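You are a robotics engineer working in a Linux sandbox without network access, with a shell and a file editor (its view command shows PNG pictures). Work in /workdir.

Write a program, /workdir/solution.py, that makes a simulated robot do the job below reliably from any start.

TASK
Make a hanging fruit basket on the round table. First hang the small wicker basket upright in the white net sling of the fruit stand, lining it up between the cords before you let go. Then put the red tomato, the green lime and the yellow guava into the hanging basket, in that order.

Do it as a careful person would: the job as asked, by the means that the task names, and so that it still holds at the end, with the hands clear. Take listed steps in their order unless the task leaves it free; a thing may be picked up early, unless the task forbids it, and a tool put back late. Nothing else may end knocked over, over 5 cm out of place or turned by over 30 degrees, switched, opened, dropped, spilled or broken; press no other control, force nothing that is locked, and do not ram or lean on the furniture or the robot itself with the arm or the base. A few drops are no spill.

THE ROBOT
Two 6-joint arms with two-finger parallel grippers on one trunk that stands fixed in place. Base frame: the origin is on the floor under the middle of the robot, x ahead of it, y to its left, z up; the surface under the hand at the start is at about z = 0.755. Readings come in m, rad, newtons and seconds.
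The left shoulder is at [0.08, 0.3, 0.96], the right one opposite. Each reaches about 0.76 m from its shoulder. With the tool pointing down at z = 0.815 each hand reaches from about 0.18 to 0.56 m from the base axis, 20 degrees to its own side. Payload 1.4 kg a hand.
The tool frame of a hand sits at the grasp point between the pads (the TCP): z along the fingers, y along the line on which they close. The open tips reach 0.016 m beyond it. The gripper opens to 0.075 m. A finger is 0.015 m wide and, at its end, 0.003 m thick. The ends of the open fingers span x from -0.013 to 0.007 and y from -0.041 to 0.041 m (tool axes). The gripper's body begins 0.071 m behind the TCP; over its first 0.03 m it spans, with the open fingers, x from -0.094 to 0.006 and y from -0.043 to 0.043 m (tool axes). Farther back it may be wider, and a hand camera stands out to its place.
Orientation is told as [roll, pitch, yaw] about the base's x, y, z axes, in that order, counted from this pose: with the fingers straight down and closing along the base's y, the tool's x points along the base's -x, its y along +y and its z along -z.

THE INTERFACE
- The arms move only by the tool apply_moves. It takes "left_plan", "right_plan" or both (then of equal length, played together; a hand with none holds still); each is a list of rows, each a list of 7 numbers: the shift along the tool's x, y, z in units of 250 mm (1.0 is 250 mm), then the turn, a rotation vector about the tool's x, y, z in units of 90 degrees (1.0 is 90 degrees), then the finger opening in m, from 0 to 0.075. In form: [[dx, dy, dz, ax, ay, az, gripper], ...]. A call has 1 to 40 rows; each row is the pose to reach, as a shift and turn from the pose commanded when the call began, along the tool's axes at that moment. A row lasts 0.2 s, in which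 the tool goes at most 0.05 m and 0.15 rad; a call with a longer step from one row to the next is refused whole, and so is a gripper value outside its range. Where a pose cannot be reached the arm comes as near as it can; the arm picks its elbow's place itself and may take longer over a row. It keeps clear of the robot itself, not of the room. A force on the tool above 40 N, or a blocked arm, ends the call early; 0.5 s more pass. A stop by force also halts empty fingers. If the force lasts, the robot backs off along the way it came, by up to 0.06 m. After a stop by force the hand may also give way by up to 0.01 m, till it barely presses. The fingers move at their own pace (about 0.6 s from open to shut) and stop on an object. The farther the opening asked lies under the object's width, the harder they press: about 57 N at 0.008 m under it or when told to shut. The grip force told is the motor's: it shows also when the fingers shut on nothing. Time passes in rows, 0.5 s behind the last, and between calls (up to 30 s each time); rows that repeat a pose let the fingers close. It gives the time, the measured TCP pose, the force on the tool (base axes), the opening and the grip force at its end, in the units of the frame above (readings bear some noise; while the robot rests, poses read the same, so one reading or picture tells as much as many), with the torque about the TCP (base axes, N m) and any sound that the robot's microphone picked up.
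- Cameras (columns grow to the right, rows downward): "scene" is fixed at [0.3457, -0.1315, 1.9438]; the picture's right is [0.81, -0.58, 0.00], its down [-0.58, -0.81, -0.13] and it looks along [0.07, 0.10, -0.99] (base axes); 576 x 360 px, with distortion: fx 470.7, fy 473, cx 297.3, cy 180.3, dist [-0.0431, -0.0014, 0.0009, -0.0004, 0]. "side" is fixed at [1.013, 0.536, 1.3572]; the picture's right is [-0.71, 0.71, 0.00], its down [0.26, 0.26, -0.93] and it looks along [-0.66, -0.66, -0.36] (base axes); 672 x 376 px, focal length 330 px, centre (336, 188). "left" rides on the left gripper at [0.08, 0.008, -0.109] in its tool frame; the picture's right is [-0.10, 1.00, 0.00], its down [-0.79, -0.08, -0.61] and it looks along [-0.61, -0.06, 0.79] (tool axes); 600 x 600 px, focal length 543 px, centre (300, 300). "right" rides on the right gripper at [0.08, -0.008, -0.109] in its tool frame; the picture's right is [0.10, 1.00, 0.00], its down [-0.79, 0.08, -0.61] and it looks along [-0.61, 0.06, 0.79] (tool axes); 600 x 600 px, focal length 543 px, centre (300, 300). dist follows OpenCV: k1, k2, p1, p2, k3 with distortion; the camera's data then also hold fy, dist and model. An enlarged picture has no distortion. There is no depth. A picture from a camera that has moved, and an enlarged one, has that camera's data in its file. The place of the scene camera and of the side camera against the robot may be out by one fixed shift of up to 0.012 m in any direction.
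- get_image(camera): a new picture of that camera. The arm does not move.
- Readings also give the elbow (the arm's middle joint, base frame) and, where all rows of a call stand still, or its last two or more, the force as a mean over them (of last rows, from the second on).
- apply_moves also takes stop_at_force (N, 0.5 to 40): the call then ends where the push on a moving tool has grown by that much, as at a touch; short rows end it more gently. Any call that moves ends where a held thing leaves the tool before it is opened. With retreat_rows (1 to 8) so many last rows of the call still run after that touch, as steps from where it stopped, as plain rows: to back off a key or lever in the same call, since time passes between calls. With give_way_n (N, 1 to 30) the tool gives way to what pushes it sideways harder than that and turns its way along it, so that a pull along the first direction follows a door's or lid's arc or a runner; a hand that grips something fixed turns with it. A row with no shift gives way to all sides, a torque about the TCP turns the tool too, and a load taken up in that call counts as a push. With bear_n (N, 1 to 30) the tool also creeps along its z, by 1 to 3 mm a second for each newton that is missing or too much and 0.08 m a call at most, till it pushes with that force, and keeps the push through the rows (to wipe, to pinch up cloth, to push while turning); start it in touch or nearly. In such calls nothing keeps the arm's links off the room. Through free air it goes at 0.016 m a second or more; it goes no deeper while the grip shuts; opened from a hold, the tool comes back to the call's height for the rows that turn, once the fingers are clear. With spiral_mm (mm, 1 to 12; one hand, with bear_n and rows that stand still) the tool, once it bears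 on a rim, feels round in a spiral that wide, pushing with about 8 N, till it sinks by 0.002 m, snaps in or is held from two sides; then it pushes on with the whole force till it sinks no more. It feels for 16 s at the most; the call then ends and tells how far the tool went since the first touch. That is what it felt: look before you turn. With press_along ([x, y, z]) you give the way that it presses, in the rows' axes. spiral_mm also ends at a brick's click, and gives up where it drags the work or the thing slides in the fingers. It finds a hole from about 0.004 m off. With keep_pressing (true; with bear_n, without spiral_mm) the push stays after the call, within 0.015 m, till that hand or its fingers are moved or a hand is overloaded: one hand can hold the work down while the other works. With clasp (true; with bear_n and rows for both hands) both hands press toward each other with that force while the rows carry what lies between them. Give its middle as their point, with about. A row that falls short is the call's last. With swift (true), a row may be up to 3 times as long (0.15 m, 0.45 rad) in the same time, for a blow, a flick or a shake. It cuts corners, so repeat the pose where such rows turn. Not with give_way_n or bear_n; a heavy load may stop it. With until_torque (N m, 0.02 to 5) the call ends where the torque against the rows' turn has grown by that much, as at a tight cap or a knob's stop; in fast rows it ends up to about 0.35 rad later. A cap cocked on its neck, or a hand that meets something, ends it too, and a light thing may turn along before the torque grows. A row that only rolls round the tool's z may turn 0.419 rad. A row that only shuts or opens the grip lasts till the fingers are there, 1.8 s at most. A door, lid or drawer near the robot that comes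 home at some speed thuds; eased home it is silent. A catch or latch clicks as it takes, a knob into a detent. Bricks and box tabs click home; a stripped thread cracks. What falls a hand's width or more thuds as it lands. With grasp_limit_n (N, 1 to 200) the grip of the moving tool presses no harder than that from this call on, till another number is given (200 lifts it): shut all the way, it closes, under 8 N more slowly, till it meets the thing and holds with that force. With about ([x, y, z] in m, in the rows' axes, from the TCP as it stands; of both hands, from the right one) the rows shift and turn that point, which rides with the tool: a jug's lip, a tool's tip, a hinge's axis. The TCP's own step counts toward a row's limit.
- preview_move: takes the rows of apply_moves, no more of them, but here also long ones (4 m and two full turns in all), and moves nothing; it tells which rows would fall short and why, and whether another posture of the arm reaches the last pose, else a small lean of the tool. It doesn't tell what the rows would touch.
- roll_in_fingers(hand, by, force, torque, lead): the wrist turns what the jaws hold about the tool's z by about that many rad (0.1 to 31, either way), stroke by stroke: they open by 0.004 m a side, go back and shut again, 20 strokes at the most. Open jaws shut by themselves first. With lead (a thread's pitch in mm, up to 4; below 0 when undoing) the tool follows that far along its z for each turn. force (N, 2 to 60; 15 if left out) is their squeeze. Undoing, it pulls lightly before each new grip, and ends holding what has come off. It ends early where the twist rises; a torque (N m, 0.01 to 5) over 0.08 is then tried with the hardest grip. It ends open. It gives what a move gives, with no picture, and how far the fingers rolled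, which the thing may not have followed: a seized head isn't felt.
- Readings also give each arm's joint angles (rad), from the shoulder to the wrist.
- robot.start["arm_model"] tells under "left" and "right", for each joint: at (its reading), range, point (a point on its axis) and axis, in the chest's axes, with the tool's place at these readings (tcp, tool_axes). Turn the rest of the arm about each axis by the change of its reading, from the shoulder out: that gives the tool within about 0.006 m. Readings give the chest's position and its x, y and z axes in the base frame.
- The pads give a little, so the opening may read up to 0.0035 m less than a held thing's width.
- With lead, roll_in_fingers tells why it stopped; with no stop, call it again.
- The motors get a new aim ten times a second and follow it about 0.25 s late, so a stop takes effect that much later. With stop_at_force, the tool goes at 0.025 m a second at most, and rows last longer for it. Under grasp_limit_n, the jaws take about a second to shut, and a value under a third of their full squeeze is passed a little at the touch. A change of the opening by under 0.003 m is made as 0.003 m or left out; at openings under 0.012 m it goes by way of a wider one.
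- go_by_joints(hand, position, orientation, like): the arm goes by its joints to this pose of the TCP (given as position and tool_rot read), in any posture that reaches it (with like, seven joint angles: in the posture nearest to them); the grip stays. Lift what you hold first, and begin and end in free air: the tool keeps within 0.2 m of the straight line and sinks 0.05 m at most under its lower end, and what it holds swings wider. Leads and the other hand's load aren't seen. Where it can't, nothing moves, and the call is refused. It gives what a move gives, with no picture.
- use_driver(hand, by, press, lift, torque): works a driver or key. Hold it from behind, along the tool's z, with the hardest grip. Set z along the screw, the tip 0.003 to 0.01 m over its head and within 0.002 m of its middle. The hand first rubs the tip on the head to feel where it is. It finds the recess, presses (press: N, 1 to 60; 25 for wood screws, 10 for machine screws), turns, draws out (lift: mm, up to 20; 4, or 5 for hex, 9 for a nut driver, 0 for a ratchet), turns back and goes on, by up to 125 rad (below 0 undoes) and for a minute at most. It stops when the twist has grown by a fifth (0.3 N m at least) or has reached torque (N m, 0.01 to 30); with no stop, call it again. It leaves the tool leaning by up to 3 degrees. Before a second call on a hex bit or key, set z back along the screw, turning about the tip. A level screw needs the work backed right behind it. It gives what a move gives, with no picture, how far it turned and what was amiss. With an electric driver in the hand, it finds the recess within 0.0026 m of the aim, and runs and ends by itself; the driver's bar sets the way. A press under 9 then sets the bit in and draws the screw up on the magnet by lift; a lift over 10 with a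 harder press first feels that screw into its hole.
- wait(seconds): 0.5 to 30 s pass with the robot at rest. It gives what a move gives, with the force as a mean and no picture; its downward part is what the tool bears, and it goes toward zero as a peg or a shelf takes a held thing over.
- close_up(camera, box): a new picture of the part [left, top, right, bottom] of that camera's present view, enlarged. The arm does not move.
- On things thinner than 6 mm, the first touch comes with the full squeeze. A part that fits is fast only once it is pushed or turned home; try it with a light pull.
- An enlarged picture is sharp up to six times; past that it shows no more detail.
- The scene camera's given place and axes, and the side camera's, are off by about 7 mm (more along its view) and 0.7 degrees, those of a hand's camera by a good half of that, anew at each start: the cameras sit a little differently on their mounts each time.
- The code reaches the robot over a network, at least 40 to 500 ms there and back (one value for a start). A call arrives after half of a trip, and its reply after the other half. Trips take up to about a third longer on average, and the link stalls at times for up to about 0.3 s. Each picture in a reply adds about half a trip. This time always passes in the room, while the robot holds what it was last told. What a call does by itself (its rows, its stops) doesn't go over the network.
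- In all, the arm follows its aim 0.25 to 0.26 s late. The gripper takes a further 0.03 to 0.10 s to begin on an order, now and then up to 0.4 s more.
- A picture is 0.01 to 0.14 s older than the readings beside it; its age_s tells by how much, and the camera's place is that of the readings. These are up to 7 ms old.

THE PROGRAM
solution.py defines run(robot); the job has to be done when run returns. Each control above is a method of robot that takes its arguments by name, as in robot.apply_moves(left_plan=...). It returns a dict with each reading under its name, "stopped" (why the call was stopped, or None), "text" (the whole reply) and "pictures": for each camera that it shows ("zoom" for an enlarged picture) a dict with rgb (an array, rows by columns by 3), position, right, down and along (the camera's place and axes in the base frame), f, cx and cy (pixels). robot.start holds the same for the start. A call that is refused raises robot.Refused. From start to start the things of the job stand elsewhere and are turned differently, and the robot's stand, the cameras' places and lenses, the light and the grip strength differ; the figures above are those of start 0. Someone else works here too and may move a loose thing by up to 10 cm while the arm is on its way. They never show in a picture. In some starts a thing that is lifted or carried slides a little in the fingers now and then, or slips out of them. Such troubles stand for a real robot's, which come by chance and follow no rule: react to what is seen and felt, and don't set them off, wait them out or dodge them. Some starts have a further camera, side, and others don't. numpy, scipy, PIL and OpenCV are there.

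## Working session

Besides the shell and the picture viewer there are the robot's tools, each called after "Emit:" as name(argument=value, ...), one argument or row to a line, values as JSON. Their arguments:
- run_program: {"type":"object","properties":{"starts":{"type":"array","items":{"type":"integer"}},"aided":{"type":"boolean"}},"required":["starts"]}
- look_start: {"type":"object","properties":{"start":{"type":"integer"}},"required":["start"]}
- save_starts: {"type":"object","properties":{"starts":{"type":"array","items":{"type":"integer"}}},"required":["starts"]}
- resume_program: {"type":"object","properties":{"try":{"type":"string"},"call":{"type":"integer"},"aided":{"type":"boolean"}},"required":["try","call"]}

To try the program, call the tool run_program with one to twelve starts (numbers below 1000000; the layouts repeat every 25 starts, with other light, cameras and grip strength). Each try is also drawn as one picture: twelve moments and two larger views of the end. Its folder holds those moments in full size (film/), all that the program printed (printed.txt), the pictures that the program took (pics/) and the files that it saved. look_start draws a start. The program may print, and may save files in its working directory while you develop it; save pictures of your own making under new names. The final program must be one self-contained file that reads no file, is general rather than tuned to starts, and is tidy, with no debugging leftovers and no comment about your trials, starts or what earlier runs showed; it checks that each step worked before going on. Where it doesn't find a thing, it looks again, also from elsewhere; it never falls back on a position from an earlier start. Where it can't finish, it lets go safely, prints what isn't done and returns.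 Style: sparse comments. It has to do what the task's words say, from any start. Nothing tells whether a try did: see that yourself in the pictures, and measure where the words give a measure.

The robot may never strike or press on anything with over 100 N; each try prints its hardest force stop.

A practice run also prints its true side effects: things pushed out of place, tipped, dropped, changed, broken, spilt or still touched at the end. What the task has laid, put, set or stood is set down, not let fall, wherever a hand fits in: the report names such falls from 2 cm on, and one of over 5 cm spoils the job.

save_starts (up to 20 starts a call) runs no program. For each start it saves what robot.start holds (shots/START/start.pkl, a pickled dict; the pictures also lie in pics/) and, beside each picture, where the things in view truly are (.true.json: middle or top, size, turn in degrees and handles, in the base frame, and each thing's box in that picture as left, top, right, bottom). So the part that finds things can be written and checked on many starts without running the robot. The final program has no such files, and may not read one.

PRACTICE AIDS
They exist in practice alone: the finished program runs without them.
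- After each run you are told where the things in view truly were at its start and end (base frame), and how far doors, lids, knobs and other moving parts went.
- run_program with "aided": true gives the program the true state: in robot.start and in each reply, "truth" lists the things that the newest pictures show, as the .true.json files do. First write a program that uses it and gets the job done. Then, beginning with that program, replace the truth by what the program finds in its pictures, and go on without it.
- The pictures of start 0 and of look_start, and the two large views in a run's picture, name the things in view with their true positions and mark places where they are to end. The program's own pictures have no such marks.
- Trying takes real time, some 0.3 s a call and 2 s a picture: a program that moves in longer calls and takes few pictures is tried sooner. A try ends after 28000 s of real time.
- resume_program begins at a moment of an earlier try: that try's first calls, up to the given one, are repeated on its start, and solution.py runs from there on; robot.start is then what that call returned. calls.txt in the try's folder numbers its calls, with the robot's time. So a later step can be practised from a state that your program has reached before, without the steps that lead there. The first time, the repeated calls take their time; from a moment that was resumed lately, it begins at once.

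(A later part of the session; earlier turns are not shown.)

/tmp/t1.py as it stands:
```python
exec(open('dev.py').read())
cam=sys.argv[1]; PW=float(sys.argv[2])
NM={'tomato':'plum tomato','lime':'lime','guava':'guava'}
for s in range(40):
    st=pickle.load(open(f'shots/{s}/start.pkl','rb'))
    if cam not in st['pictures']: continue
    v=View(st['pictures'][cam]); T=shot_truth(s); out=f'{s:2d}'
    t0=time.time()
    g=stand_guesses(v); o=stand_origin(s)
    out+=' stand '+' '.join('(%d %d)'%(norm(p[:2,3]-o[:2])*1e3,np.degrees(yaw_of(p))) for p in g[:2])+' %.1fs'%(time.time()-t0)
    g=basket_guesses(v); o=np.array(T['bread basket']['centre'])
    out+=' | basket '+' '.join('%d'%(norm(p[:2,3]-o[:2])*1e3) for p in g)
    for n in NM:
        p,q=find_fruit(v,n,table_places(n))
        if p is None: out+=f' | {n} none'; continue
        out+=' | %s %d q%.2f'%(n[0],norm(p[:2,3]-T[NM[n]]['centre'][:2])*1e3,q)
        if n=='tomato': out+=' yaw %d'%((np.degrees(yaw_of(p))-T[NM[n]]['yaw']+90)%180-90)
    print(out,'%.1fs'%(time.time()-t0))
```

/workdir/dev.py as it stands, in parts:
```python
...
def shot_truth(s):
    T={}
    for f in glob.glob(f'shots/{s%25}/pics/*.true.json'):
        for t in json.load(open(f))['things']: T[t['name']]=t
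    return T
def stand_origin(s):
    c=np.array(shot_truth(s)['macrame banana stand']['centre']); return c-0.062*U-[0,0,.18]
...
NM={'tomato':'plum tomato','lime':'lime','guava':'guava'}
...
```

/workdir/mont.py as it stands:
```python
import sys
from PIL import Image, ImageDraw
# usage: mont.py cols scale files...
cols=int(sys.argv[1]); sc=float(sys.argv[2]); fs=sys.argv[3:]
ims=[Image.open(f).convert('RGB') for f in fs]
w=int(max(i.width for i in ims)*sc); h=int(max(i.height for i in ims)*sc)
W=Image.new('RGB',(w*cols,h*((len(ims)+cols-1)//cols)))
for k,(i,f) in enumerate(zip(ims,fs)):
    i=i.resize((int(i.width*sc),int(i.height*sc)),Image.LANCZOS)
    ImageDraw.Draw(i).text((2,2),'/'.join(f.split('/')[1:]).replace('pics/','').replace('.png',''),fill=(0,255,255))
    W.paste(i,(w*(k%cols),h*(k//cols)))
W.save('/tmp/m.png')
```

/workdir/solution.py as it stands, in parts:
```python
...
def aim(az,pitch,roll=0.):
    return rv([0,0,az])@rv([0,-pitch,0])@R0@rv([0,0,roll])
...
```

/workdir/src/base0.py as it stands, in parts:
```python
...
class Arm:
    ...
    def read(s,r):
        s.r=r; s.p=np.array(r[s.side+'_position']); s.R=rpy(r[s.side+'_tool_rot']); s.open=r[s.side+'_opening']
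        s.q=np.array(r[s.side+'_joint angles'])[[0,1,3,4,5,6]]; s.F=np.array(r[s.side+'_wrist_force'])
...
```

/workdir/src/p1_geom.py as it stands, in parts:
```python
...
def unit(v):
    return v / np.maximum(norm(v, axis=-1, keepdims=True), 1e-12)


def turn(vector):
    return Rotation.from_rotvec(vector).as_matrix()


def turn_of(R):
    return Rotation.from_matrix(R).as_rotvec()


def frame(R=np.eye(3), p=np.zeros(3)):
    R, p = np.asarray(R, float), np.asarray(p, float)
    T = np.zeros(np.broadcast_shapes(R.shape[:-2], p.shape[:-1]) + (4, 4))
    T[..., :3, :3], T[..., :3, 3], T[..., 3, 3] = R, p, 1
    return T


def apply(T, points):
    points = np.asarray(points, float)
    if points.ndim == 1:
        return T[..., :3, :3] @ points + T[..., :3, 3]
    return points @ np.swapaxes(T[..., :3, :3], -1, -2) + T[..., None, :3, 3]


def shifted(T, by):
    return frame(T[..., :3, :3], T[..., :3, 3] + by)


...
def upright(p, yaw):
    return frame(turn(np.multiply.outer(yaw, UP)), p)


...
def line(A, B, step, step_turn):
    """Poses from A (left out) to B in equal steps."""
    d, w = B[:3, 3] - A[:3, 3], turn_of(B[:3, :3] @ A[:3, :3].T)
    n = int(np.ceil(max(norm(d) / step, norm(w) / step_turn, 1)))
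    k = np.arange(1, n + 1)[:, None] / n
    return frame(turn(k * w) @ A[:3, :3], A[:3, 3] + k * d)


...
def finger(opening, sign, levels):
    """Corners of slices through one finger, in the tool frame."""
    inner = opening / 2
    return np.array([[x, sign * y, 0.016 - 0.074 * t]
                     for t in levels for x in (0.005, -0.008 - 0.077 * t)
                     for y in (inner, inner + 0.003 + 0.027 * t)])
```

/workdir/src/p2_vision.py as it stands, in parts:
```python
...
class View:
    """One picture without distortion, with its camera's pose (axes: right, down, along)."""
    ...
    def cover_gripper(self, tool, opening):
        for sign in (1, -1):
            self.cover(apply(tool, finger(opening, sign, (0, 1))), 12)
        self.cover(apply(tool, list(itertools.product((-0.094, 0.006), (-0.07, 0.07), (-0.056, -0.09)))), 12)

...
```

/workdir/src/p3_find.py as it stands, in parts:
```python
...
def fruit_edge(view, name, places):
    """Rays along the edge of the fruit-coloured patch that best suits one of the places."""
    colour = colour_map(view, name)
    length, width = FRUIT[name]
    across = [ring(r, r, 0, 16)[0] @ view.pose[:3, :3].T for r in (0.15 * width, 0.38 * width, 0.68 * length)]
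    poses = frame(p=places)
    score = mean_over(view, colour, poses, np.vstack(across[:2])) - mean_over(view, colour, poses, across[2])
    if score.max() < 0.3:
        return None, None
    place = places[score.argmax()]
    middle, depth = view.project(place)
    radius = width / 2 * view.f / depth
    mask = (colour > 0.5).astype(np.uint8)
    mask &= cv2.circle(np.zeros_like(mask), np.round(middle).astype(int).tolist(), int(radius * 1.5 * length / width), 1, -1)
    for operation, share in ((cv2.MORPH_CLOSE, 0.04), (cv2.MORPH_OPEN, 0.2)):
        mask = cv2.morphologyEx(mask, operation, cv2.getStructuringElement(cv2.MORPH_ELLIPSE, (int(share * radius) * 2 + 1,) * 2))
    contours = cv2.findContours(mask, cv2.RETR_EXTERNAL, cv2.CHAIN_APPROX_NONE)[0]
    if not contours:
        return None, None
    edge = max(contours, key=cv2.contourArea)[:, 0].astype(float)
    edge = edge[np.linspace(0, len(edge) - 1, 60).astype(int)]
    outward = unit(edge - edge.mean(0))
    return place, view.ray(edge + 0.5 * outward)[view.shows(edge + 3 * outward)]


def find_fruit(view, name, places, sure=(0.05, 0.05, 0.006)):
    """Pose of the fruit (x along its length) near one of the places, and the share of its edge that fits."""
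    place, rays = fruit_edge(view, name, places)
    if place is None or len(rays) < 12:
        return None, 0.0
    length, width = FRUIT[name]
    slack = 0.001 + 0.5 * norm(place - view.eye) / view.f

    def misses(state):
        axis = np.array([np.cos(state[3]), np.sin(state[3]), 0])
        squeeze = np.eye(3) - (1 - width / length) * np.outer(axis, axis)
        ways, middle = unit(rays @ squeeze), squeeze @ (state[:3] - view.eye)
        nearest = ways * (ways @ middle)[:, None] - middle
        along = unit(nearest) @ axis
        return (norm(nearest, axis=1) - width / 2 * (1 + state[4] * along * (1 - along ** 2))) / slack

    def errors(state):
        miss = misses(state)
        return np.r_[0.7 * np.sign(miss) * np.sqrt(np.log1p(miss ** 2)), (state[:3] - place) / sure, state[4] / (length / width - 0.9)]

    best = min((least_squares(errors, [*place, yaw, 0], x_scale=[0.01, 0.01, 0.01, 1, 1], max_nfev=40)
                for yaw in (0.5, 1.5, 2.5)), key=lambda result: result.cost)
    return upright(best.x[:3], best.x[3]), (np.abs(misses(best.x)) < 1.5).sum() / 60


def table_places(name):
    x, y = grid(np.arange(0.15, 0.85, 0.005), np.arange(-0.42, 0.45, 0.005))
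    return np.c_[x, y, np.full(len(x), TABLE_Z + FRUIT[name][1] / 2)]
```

View /tmp/m.png

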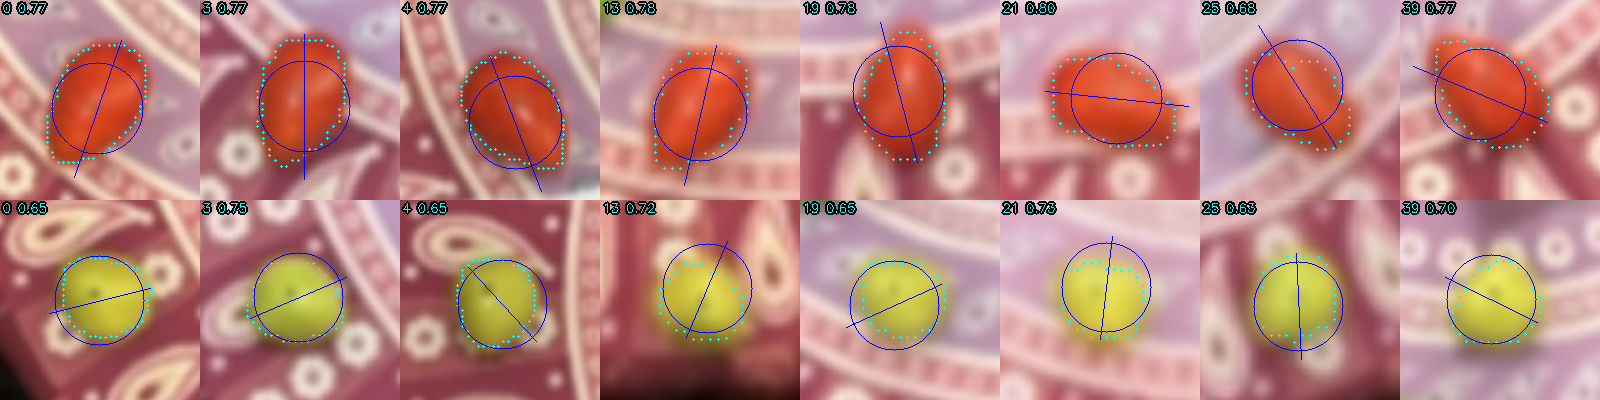

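```bash
cd /workdir; python - <<'E'
s=open('src/p3_find.py').read()
a=s.index('def find_fruit'); b=s.index('def table_places')
s=s[:a]+'''def find_fruit(view, name, places, sure=(0.05, 0.05, 0.006)):
    """Pose of the fruit (x along its length) near one of the places, and the share of its edge that fits."""
    place, rays = fruit_edge(view, name, places)
    if place is None or len(rays) < 12:
        return None, 0.0
    length, width = FRUIT[name]
    pixel = norm(place - view.eye) / view.f

    def misses(state):
        yaw, taper, fringe = state[3:]
        axis = np.array([np.cos(yaw), np.sin(yaw), 0])
        squeeze = np.eye(3) - (1 - width / length) * np.outer(axis, axis)
        ways, middle = unit(rays @ squeeze), squeeze @ (state[:3] - view.eye)
        nearest = ways * (ways @ middle)[:, None] - middle
        along = unit(nearest) @ axis
        radius = width / 2 * (1 + taper * along * (1 - along ** 2)) - fringe * pixel
        return (norm(nearest, axis=1) - radius) / (0.001 + 0.5 * pixel)

    def errors(state):
        miss = misses(state)
        return np.r_[0.7 * np.sign(miss) * np.sqrt(np.log1p(miss ** 2)), (state[:3] - place) / sure,
                     state[4] / (length / width - 0.9), (state[5] - 1) / 0.7]

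    best = min((least_squares(errors, [*place, yaw, 0, 1], x_scale=[0.01, 0.01, 0.01, 1, 1, 5], max_nfev=40)
                for yaw in (0.5, 1.5, 2.5)), key=lambda result: result.cost)
    return upright(best.x[:3], best.x[3]), (np.abs(misses(best.x)) < 1.5).sum() / 60


'''+s[b:]
s=s.replace("view.ray(edge + 0.5 * outward)[","view.ray(edge)[")
open('src/p3_find.py','w').write(s)
E
python /tmp/t1.py scene 0.2 | cut -d'|' -f3- | paste - - ; python - <<'E'
import pickle,json
st=pickle.load(open('/workdir/shots/0/start.pkl','rb'))
print({k:v for k,v in st.items() if k not in('pictures','text')})
E
```

```text
 t 13 q1.00 yaw 4 | l 14 q1.00 | g 10 q1.00 1.5s	 t 13 q1.00 yaw 8 | l 12 q1.00 | g 11 q1.00 1.4s
 t 13 q1.00 yaw 0 | l 8 q1.00 | g 8 q1.00 1.4s	 t 7 q1.00 yaw 7 | l 7 q1.00 | g 7 q1.00 1.3s
 t 2 q1.00 yaw 3 | l 1 q1.00 | g 1 q1.00 1.4s	 t 4 q1.00 yaw 4 | l 5 q1.00 | g 5 q1.00 1.4s
 t 8 q1.00 yaw 4 | l 5 q1.00 | g 5 q1.00 1.6s	 t 6 q1.00 yaw 2 | l 4 q1.00 | g 5 q1.00 1.5s
 t 15 q1.00 yaw 7 | l 14 q1.00 | g 13 q1.00 1.4s	 t 7 q1.00 yaw -1 | l 5 q1.00 | g 4 q1.00 1.4s
 t 19 q1.00 yaw 3 | l 21 q1.00 | g 22 q1.00 1.4s	 t 7 q1.00 yaw 2 | l 9 q1.00 | g 8 q1.00 1.4s
 t 7 q1.00 yaw 5 | l 8 q1.00 | g 9 q1.00 1.4s	 t 15 q1.00 yaw 6 | l 14 q1.00 | g 14 q1.00 1.4s
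 t 16 q0.98 yaw 5 | l 17 q1.00 | g 18 q1.00 1.4s	 t 16 q1.00 yaw 2 | l 12 q1.00 | g 11 q1.00 1.5s
 t 10 q1.00 yaw 3 | l 6 q1.00 | g 8 q1.00 1.5s	 t 17 q1.00 yaw 4 | l 19 q1.00 | g 20 q1.00 1.5s
 t 7 q1.00 yaw 2 | l 12 q1.00 | g 7 q1.00 1.4s	 t 9 q1.00 yaw 3 | l 5 q1.00 | g 7 q1.00 1.5s
 t 23 q1.00 yaw 0 | l 18 q1.00 | g 19 q1.00 1.4s	 t 16 q1.00 yaw 1 | l 16 q1.00 | g 14 q1.00 1.4s
 t 20 q1.00 yaw 1 | l 23 q1.00 | g 24 q1.00 1.4s	 t 10 q1.00 yaw 1 | l 11 q1.00 | g 10 q1.00 1.5s
 t 11 q1.00 yaw 2 | l 9 q1.00 | g 10 q1.00 1.5s	 t 4 q0.97 yaw 6 | l 5 q1.00 | g 6 q1.00 1.5s
 t 8 q1.00 yaw 2 | l 4 q1.00 | g 5 q1.00 1.5s	 t 2 q1.00 yaw 5 | l 2 q1.00 | g 2 q1.00 1.4s
 t 10 q1.00 yaw 9 | l 12 q1.00 | g 12 q1.00 1.5s	 t 13 q1.00 yaw 3 | l 16 q1.00 | g 13 q1.00 1.5s
 t 7 q1.00 yaw 2 | l 5 q1.00 | g 6 q1.00 1.5s	 t 17 q1.00 yaw 2 | l 20 q1.00 | g 17 q1.00 1.5s
 t 14 q1.00 yaw 2 | l 13 q1.00 | g 16 q1.00 1.5s	 t 11 q1.00 yaw 3 | l 13 q1.00 | g 11 q1.00 1.5s
 t 24 q1.00 yaw 1 | l 21 q1.00 | g 23 q1.00 1.6s	 t 11 q1.00 yaw 6 | l 9 q1.00 | g 9 q1.00 1.5s
 t 7 q1.00 yaw 1 | l 12 q1.00 | g 9 q1.00 1.6s	 t 7 q1.00 yaw 2 | l 7 q1.00 | g 7 q1.00 1.5s
 t 14 q1.00 yaw 1 | l 16 q1.00 | g 15 q1.00 1.6s	 t 2 q1.00 yaw 1 | l 5 q1.00 | g 4 q1.00 1.5s
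{'stopped': None, 't': 0.0, 'left_position': [0.3978, 0.3013, 0.8857], 'left_tool_rot': [0.002, -0.004, -0.002], 'left_wrist_force': [0.8, 0.3, 1.7], 'left_moment': [0.03, -0.03, -0.01], 'left_opening': 0.075, 'left_gripper_force': 0.0, 'left_joint angles': [-0.002, 0.466, 0.0, 1.625, 1.047, 1.573, -0.003], 'left_elbow': [0.199, 0.3, 1.1958], 'right_position': [0.3986, -0.3002, 0.8846], 'right_tool_rot': [-0.007, -0.005, 0.009], 'right_wrist_force': [-0.6, -0.5, -0.5], 'right_moment': [0.01, -0.01, -0.01], 'right_opening': 0.075, 'right_gripper_force': 0.0, 'right_joint angles': [0.003, 0.468, 0.0, 1.628, 1.04, 1.578, -0.005], 'right_elbow': [0.199, -0.299, 1.1961], 'chest position': [0.0001, -0.0001, 0.9599], 'chest axes': [[1.0, 0.0, 0.0], [0.0, 1.0, 0.0], [0.0, 0.0, 1.0]], 'arm_model': {'left': {'at': [-0.00192, 0.46565, 0.0, 1.6256, 1.04667, 1.57341, -0.00349], 'range': [[-2.58309, 3.01942], [-1.53589, 2.05949], [0.0, 0.0], [0.03491, 3.05433], [-1.53589, 1.53589], [0.03491, 3.10669], [-2.05949, 2.05949]], 'point': [[0.06, 0.3, -0.0409], [0.08, 0.3, 0.0], [0.08, 0.3, 0.0], [0.1985, 0.3002, 0.2359], [0.4409, 0.3007, 0.1661], [0.4807, 0.3008, 0.0923], [0.4413, 0.3008, 0.0568]], 'axis': [[0.0, 0.0, -1.0], [-0.0019, 1.0, 0.0], [0.0, 0.0, 0.0], [-0.0019, 1.0, 0.0], [-0.0019, 1.0, 0.0], [1.0, 0.0019, 0.0036], [-0.0036, -0.0026, 1.0]], 'slides': [False, False, False, False, False, False, False], 'tcp': [0.3978, 0.3012, -0.0743], 'tool_axes': [[-1.0, 0.0016, -0.0036], [0.0016, 1.0, 0.0026], [0.0036, 0.0026, -1.0]]}, 'right': {'at': [0.00367, 0.46722, 0.0, 1.62752, 1.04074, 1.57778, -0.00593], 'range': [[-2.58309, 3.01942], [-1.53589, 2.05949], [0.0, 0.0], [0.03491, 3.05433], [-1.53589, 1.53589], [0.03491, 3.10669], [-2.05949, 2.05949]], 'point': [[0.06, -0.3, -0.0409], [0.08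, -0.2999, 0.0], [0.08, -0.2999, 0.0], [0.1989, -0.2995, 0.2357], [0.4411, -0.2986, 0.1651], [0.481, -0.2984, 0.0913], [0.4417, -0.2988, 0.0558]], 'axis': [[0.0, 0.0, 1.0], [-0.0037, 1.0, 0.0], [0.0, 0.0, 0.0], [-0.0037, 1.0, 0.0], [-0.0037, 1.0, 0.0], [-1.0, -0.0037, -0.0061], [0.0061, -0.007, -1.0]], 'slides': [False, False, False, False, False, False, False], 'tcp': [0.3985, -0.3002, -0.0755], 'tool_axes': [[-0.9999, -0.0096, -0.0061], [-0.0095, 0.9999, -0.0071], [0.0061, -0.007, -1.0]]}}}
```

```bash
cd /workdir; cat > src/p4_arms.py <<'E'


# ---------------------------------------------------------------- the arms

UPPER_ARM, FOREARM, WRIST_LINK = 0.264, 0.2522, 0.074
JOINT_LOW = np.array([-2.58, -1.53, 0.035, -1.535, 0.035, -2.06])
JOINT_HIGH = np.array([3.02, 2.06, 3.05, 1.535, 3.1, 2.06])


def posture(side, tool):
    """For tool poses: joint angles, the margin of reach, and balls (x, y, z, radius) round the links."""
    sign = SIDES[side]
    x, y, z, tcp = np.moveaxis(tool[..., :3, :], -1, 0)
    mount = np.array([0.06, 0.3 * sign, 0.96])
    wrist = tcp - 0.1666 * z - 0.0435 * x
    out = unit((wrist - mount) * [1, 1, 0])

    def in_plane(angle):
        return np.sin(angle)[..., None] * out + np.cos(angle)[..., None] * UP

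    lean = np.arctan2((z * out).sum(-1), z[..., 2]) % (2 * np.pi)
    shoulder, fore_end = mount + 0.02 * out, wrist - WRIST_LINK * in_plane(lean)
    span = fore_end - shoulder
    reach = norm(span, axis=-1)
    bend = np.arccos(np.clip((reach ** 2 - UPPER_ARM ** 2 - FOREARM ** 2) / (2 * UPPER_ARM * FOREARM), -1, 1))
    lift = (np.arctan2((span * out).sum(-1), span[..., 2])
            - np.arctan2(FOREARM * np.sin(bend), UPPER_ARM + FOREARM * np.cos(bend)))
    swivel = in_plane(lean - np.pi / 2)
    joints = np.stack([-sign * np.arctan2(out[..., 1], out[..., 0]), lift, bend + 0.24, lean - lift - bend - 0.24,
                       np.pi / 2 + sign * np.arcsin(np.clip((z * np.cross(UP, out)).sum(-1), -1, 1)),
                       -sign * np.arctan2((y * swivel).sum(-1), -(x * swivel).sum(-1))], -1)
    margin = np.minimum(UPPER_ARM + FOREARM - reach, 0.1 * np.minimum(joints - JOINT_LOW, JOINT_HIGH - joints).min(-1))
    elbow = shoulder + UPPER_ARM * in_plane(lift)
    links = [(elbow, 0.085), (fore_end, 0.05), (wrist, 0.045), (wrist + 0.06 * swivel, 0.045)]
    links += [(elbow + share * (fore_end - elbow), 0.085 - 0.04 * share) for share in (0.35, 0.7)]
    return joints, margin, np.stack([balls(centre, radius) for centre, radius in links], -2)


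def balls(centres, radius):
    centres = np.asarray(centres, float)
    return np.concatenate([centres, np.full(centres.shape[:-1] + (1,), radius)], -1)


def placed(T, shape):
    centres = apply(T, shape[:, :3])
    return np.concatenate([centres, np.broadcast_to(shape[:, 3:], centres.shape[:-1] + (1,))], -1)


def gripper_balls(opening):
    corners = np.vstack([finger(opening, sign, (0, 0.2, 0.4, 0.6, 0.8, 1)) for sign in (1, -1)]).reshape(-1, 4, 3)
    return np.vstack([balls(corners.reshape(-1, 3), 0.001), balls((corners[:, 1] + corners[:, 3]) / 2, 0.001),
                      balls(list(itertools.product((-0.074, -0.044, -0.014), (-0.025, 0.025), [-0.08])), 0.027),
                      balls([[-0.0435, 0, -0.125], [0.09, 0, -0.127]], 0.03),
                      balls([[0.015, 0, -0.13], [0.05, 0, -0.13]], 0.015)])


class Arm:
    """One arm. Poses are those of the room, which differ from the readings by a twist and an offset."""

    def __init__(self, robot, side):
        self.robot, self.side = robot, side
        self.twist, self.offset = np.eye(3), np.zeros(3)
        self.read(robot.start)
        self.command, self.grip = self.reading, OPEN
        self.mount = inv(self.reading) @ View(robot.start["pictures"][side]).pose

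    def read(self, reply):
        self.reading = frame(Rotation.from_euler("xyz", reply[self.side + "_tool_rot"]).as_matrix() @ DOWNWARD,
                             reply[self.side + "_position"])
        self.opening = reply[self.side + "_opening"]

    @property
    def pose(self):
        return frame(self.twist @ self.reading[:3, :3], self.reading[:3, 3] + self.offset)

    def as_read(self, poses):
        return frame(self.twist.T @ poses[..., :3, :3], poses[..., :3, 3] - self.offset)

    def correct(self, by):
        """Takes note that the hand truly stands elsewhere, by this much."""
        pose = by @ self.pose
        self.twist, self.offset = pose[:3, :3] @ self.reading[:3, :3].T, pose[:3, 3] - self.reading[:3, 3]

    def body(self, poses, opening):
        """Margin of reach, and the balls of gripper and links."""
        _, margin, links = posture(self.side, self.as_read(poses))
        return margin, np.concatenate([placed(poses, gripper_balls(opening)), links + np.r_[self.offset, 0]], -2)

    def send(self, commands, **options):
        for start in range(0, len(commands), 40):
            steps = inv(self.command) @ commands[start:start + 40]
            rows = np.c_[steps[:, :3, 3] / 0.25, turn_of(steps[:, :3, :3]) / (np.pi / 2), np.full(len(steps), self.grip)]
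            reply = self.robot.apply_moves(**{self.side + "_plan": rows.tolist()}, **options)
            self.command = self.command @ steps[-1]
            self.read(reply)
            if reply["stopped"] or norm((self.command - self.reading)[:3, 3]) > 0.035:
                self.command = self.reading
                raise Setback(f"the {self.side} arm was stopped: {reply['stopped'] or 'it fell short'}")

    def follow(self, poses, step=0.03):
        stops = [self.command, *(self.as_read(pose) for pose in poses)]
        self.send(np.concatenate([line(a, b, step, 4 * step) for a, b in itertools.pairwise(stops)]))

    def nudge(self, pose, step=0.015):
        """A short straight move that allows for how far the soft joints now rest from their command."""
        lag = np.clip((self.command - self.reading)[:3, 3], -0.02, 0.02)
        sag = np.clip(turn_of(self.command[:3, :3] @ self.reading[:3, :3].T), -0.1, 0.1)
        self.follow([frame(turn(sag) @ pose[:3, :3], pose[:3, 3] + lag)], step)

    def settle(self, pose, within=0.002, tries=3):
        for _ in range(tries):
            if norm((pose - self.pose)[:3, 3]) < within and norm(turn_of(pose[:3, :3] @ self.pose[:3, :3].T)) < 10 * within:
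                break
            self.nudge(pose)

    def fingers(self, opening, force=None):
        self.grip = float(np.clip(opening, 0, OPEN))
        self.send(np.array([self.command] * (4 if force else 1)), **({"grasp_limit_n": force} if force else {}))

    def look(self):
        reply = self.robot.get_image(camera=self.side)
        self.read(reply)
        view = View(reply["pictures"][self.side])
        view.pose = self.pose @ inv(self.reading) @ view.pose
        view.cover_gripper(self.pose, self.opening)
        return view

    def aimed_at(self, target, axes, distance, dip=0.3):
        """Poses with these tool axes whose camera has the target that far off, dip above the picture's middle."""
        eye = self.mount[:3, 3] + np.multiply.outer(distance, self.mount[:3, :3] @ unit(np.array([0, -dip, 1])))
        return frame(axes, target - np.einsum("...ij,...j->...i", axes, eye))
E
cat > src/e5.py <<'E'


class Setback(Exception): pass
def run(robot):
    a=Arm(robot,'right')
    for x,y,h,p in [(.226,-.05,0,0),(.226,-.05,0,15),(.226,-.05,0,30),(.26,-.05,0,15),(.26,-.05,0,30),(.29,-.05,0,30),(.32,-.05,0,30),(.226,-.05,30,20),(.226,-.05,45,30),(.226,-.05,60,30),(.226,-.05,90,30),(.226,-.05,130,30),(.226,-.05,170,20),(.2,-.05,90,30),(.17,-.05,90,30),(.226,.05,70,30),(.226,.15,70,30)]:
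        T=frame(aim(rad(h),rad(p)),[x,y,.78]); rows=[]
        for G in (frame(aim(rad(h),rad(p)),[.36,y,.95]),shifted(T,[.08,0,.04]),T):
            s=inv(a.command)@G; rows.append([*(s[:3,3]/.25),*(turn_of(s[:3,:3])/(np.pi/2)),.075])
        r=robot.preview_move(right_plan=[[float(v) for v in w] for w in rows])
        m,b=a.body(T,.075)
        d=norm(np.maximum(np.c_[b[:,0]-.13,b[:,2]-.89],0),axis=1)-b[:,3]
        print(x,y,h,p,'margin %.3f gap %.3f'%(m,d.min()),r['text'][:260].replace('\n',' '))
E
cat src/p[1-4]*.py src/e5.py > solution.py
```

```text
(no output)
```

Emit:
run_program(
  starts=[0],
  aided=true,
)

```text
start 0: the program ran to its end; ended at 3 s after 17 calls; force stops 0; side effects: none; picture: runs/010_start0/film.png
truly, at the start (base frame, m): bread basket middle [0.53, 0.17, 0.789], turned -48.0 degrees; macrame banana stand middle [0.543, -0.119, 0.939], turned 135.0 degrees; plum tomato middle [0.334, -0.116, 0.778], turned 18.0 degrees; lime middle [0.412, 0.096, 0.777], turned 79.0 degrees; guava middle [0.245, -0.028, 0.777], turned -75.0 degrees; straw mat middle [0.61, -0.128, 0.757], turned 135.0 degrees; shopping note middle [0.731, 0.066, 0.755], its own corners [[0.796, 0.075, 0.755], [0.696, 0.121, 0.755], [0.666, 0.058, 0.755], [0.766, 0.011, 0.756]], 100% lying open
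truly, at the end (base frame, m): bread basket middle [0.53, 0.17, 0.789], turned -48.0 degrees; macrame banana stand middle [0.543, -0.119, 0.939], turned 135.0 degrees; plum tomato middle [0.334, -0.116, 0.778], turned 18.0 degrees; lime middle [0.412, 0.096, 0.777], turned 79.0 degrees; guava middle [0.245, -0.028, 0.777], turned -75.0 degrees; straw mat middle [0.61, -0.128, 0.757], turned 135.0 degrees; shopping note middle [0.731, 0.066, 0.755], its own corners [[0.796, 0.075, 0.755], [0.696, 0.121, 0.755], [0.666, 0.058, 0.755], [0.766, 0.011, 0.756]], 100% lying open
e arm would meet the robot's body; short by 0.026 m and 0.0 rad; no clear posture reaches the last pose from here; it does with the tool turned by [-0.244, 0.07, -0.07] rad about the base axes)
0.226 -0.05 45 30 margin 0.049 gap -0.030 right hand would fall short: row 3 (row 3: the arm would meet the robot's body; short by 0.049 m and 0.0 rad; no clear posture reaches the last pose from here; it does with the tool turned by [-0.489, 0.035, -0.192] rad about the base axes)
0.226 -0.05 60 30 margin 0.048 gap -0.005 right hand would fall short: row 3 (row 3: the arm would meet the robot's body; short by 0.014 m and 0.0 rad; no clear posture reaches the last pose from here; it does with the tool turned by [-0.087, 0.227, 0.087] rad about the base axes)
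0.226 -0.05 90 30 margin 0.055 gap 0.027 right hand would fall short: row 3 (row 3: the arm would meet the robot's body; short by 0.004 m and 0.0 rad; no clear posture reaches the last pose from here; it does with the tool turned by [-0.192, 0.157, 0.087] rad about the base axes)
0.226 -0.05 130 30 margin 0.065 gap 0.015 right hand would fall short: row 3 (row 3: the arm would meet the robot's body; short by 0.007 m and 0.0 rad; no clear posture reaches the last pose from here; it does with the tool turned by [-0.14, 0.175, 0.122] rad about the base axes)
0.226 -0.05 170 20 margin 0.000 gap 0.023 right hand would fall short: row 1, 2, 3 (row 1: joint 4, 6 at its end (1 is at the shoulder); short by 0.025 m and 0.314 rad; no clear posture reaches the last pose from here)
0.2 -0.05 90 30 margin 0.048 gap 0.002 right hand would fall short: row 3 (row 3: the arm would meet the robot's body; short by 0.035 m and 0.0 rad; no clear posture reaches the last pose from here)
0.17 -0.05 90 30 margin 0.040 gap -0.012 right hand would fall short: row 3 (row 3: the arm would meet the robot's body; short by 0.066 m and 0.0 rad; no clear posture reaches the last pose from here)
0.226 0.05 70 30 margin 0.086 gap 0.018 right hand would fall short: row 3 (row 3: the arm would meet the robot's body; short by 0.011 m and 0.0 rad; no clear posture reaches the last pose from here; it does with the tool turned by [-0.122, 0.209, 0.087] rad about the base axes)
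0.226 0.15 70 30 margin 0.132 gap 0.018 right hand would fall short: row 3 (row 3: the arm would meet the robot's body; short by 0.013 m and 0.0 rad; no clear posture reaches the last pose from here; it does with the tool turned by [-0.122, 0.209, 0.087] rad about the base axes)
```

```bash
cd /workdir; cut -c1-170 runs/010_start0/printed.txt | head -9; python - <<'E'
exec(open('dev.py').read())
for s in range(25):
    T=shot_truth(s); print(s,*[(n[0],T[NM[n]]['centre'][:2],T[NM[n]]['yaw']) for n in NM],T['bread basket']['centre'][:2],stand_origin(s)[:2].round(3))
E
python mont.py 3 1 shots/{5,13,9}/pics/*scene.png $(ls shots/*/pics/*side.png | head -6)
```

```text
0.226 -0.05 0 0 margin 0.096 gap -0.012 every row is in reach
0.226 -0.05 0 15 margin 0.080 gap -0.030 right hand would fall short: row 3 (row 3: the arm would meet the robot's body; short by 0.004 m and 0.0 rad; no clear posture re
0.226 -0.05 0 30 margin 0.066 gap -0.030 right hand would fall short: row 3 (row 3: the arm would meet the robot's body; short by 0.075 m and 0.0 rad; no clear posture re
0.26 -0.05 0 15 margin 0.088 gap -0.020 right hand would fall short: row 3 (row 3: the arm would meet the robot's body; short by 0.004 m and 0.0 rad; no clear posture rea
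0.26 -0.05 0 30 margin 0.072 gap -0.030 right hand would fall short: row 3 (row 3: the arm would meet the robot's body; short by 0.057 m and 0.0 rad; no clear posture rea
0.29 -0.05 0 30 margin 0.078 gap -0.011 right hand would fall short: row 3 (row 3: the arm would meet the robot's body; short by 0.026 m and 0.0 rad; no clear posture rea
0.32 -0.05 0 30 margin 0.085 gap 0.019 every row is in reach
0.226 -0.05 30 20 margin 0.068 gap -0.030 right hand would fall short: row 3 (row 3: the arm would meet the robot's body; short by 0.026 m and 0.0 rad; no clear posture r
0.226 -0.05 45 30 margin 0.049 gap -0.030 right hand would fall short: row 3 (row 3: the arm would meet the robot's body; short by 0.049 m and 0.0 rad; no clear posture r
0 ('t', [0.334, -0.116], 18.0) ('l', [0.412, 0.096], 79.0) ('g', [0.245, -0.028], -75.0) [0.53, 0.17] [ 0.587 -0.163]
1 ('t', [0.304, -0.095], 58.0) ('l', [0.395, 0.022], 34.0) ('g', [0.322, 0.062], -129.0) [0.54, 0.249] [ 0.622 -0.127]
2 ('t', [0.288, 0.018], 102.0) ('l', [0.463, 0.105], -89.0) ('g', [0.38, 0.069], 65.0) [0.556, 0.224] [ 0.622 -0.127]
3 ('t', [0.327, -0.093], 25.0) ('l', [0.443, 0.08], -140.0) ('g', [0.3, 0.033], 113.0) [0.53, 0.243] [ 0.622 -0.127]
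4 ('t', [0.38, -0.179], 116.0) ('l', [0.455, 0.018], -172.0) ('g', [0.291, -0.061], 68.0) [0.566, 0.127] [ 0.622 -0.198]
5 ('t', [0.268, -0.066], -56.0) ('l', [0.372, 0.079], -30.0) ('g', [0.421, 0.032], 40.0) [0.457, 0.209] [ 0.587 -0.163]
6 ('t', [0.268, 0.046], -40.0) ('l', [0.344, 0.095], -163.0) ('g', [0.442, 0.129], -148.0) [0.528, 0.25] [ 0.587 -0.092]
7 ('t', [0.255, -0.019], 88.0) ('l', [0.338, 0.143], 83.0) ('g', [0.363, 0.06], -119.0) [0.454, 0.236] [ 0.551 -0.127]
8 ('t', [0.231, -0.065], -86.0) ('l', [0.421, 0.079], 7.0) ('g', [0.355, 0.018], -100.0) [0.545, 0.161] [ 0.587 -0.163]
9 ('t', [0.293, -0.031], -133.0) ('l', [0.411, 0.156], -100.0) ('g', [0.368, 0.084], 8.0) [0.538, 0.25] [ 0.622 -0.127]
10 ('t', [0.226, -0.006], -65.0) ('l', [0.407, 0.143], -58.0) ('g', [0.301, 0.107], 132.0) [0.528, 0.259] [ 0.587 -0.092]
11 ('t', [0.373, -0.081], -36.0) ('l', [0.474, 0.046], -141.0) ('g', [0.352, 0.013], 142.0) [0.624, 0.167] [ 0.658 -0.163]
12 ('t', [0.303, -0.138], 96.0) ('l', [0.355, 0.089], -136.0) ('g', [0.44, 0.062], 129.0) [0.506, 0.181] [ 0.587 -0.163]
13 ('t', [0.373, 0.036], -40.0) ('l', [0.442, 0.09], 38.0) ('g', [0.255, -0.008], 38.0) [0.566, 0.198] [ 0.622 -0.127]
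14 ('t', [0.34, -0.043], -155.0) ('l', [0.378, 0.112], -40.0) ('g', [0.429, 0.046], -91.0) [0.563, 0.219] [ 0.622 -0.127]
15 ('t', [0.358, -0.133], -97.0) ('l', [0.45, 0.117], 124.0) ('g', [0.294, 0.018], 47.0) [0.558, 0.234] [ 0.622 -0.127]
16 ('t', [0.359, -0.064], -157.0) ('l', [0.456, 0.094], 128.0) ('g', [0.349, 0.102], -8.0) [0.566, 0.198] [ 0.622 -0.127]
17 ('t', [0.339, -0.046], -99.0) ('l', [0.467, 0.183], -132.0) ('g', [0.338, 0.148], -115.0) [0.544, 0.292] [ 0.622 -0.057]
18 ('t', [0.276, 0.014], -82.0) ('l', [0.37, 0.095], 112.0) ('g', [0.409, 0.027], 133.0) [0.566, 0.198] [ 0.622 -0.127]
19 ('t', [0.326, 0.005], 171.0) ('l', [0.45, 0.175], 80.0) ('g', [0.382, 0.13], -123.0) [0.553, 0.297] [ 0.622 -0.057]
20 ('t', [0.312, -0.117], 117.0) ('l', [0.474, 0.044], 49.0) ('g', [0.336, 0.008], -158.0) [0.555, 0.155] [ 0.622 -0.198]
21 ('t', [0.351, -0.076], 69.0) ('l', [0.486, 0.088], 55.0) ('g', [0.373, 0.042], -124.0) [0.581, 0.202] [ 0.622 -0.127]
22 ('t', [0.384, -0.067], -102.0) ('l', [0.427, 0.116], 112.0) ('g', [0.339, 0.055], -35.0) [0.6, 0.258] [ 0.658 -0.092]
23 ('t', [0.262, -0.047], 143.0) ('l', [0.395, 0.136], -50.0) ('g', [0.408, 0.047], -29.0) [0.509, 0.236] [ 0.622 -0.127]
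24 ('t', [0.303, -0.07], -93.0) ('l', [0.456, 0.098], 81.0) ('g', [0.36, 0.049], 12.0) [0.566, 0.221] [ 0.622 -0.127]
```

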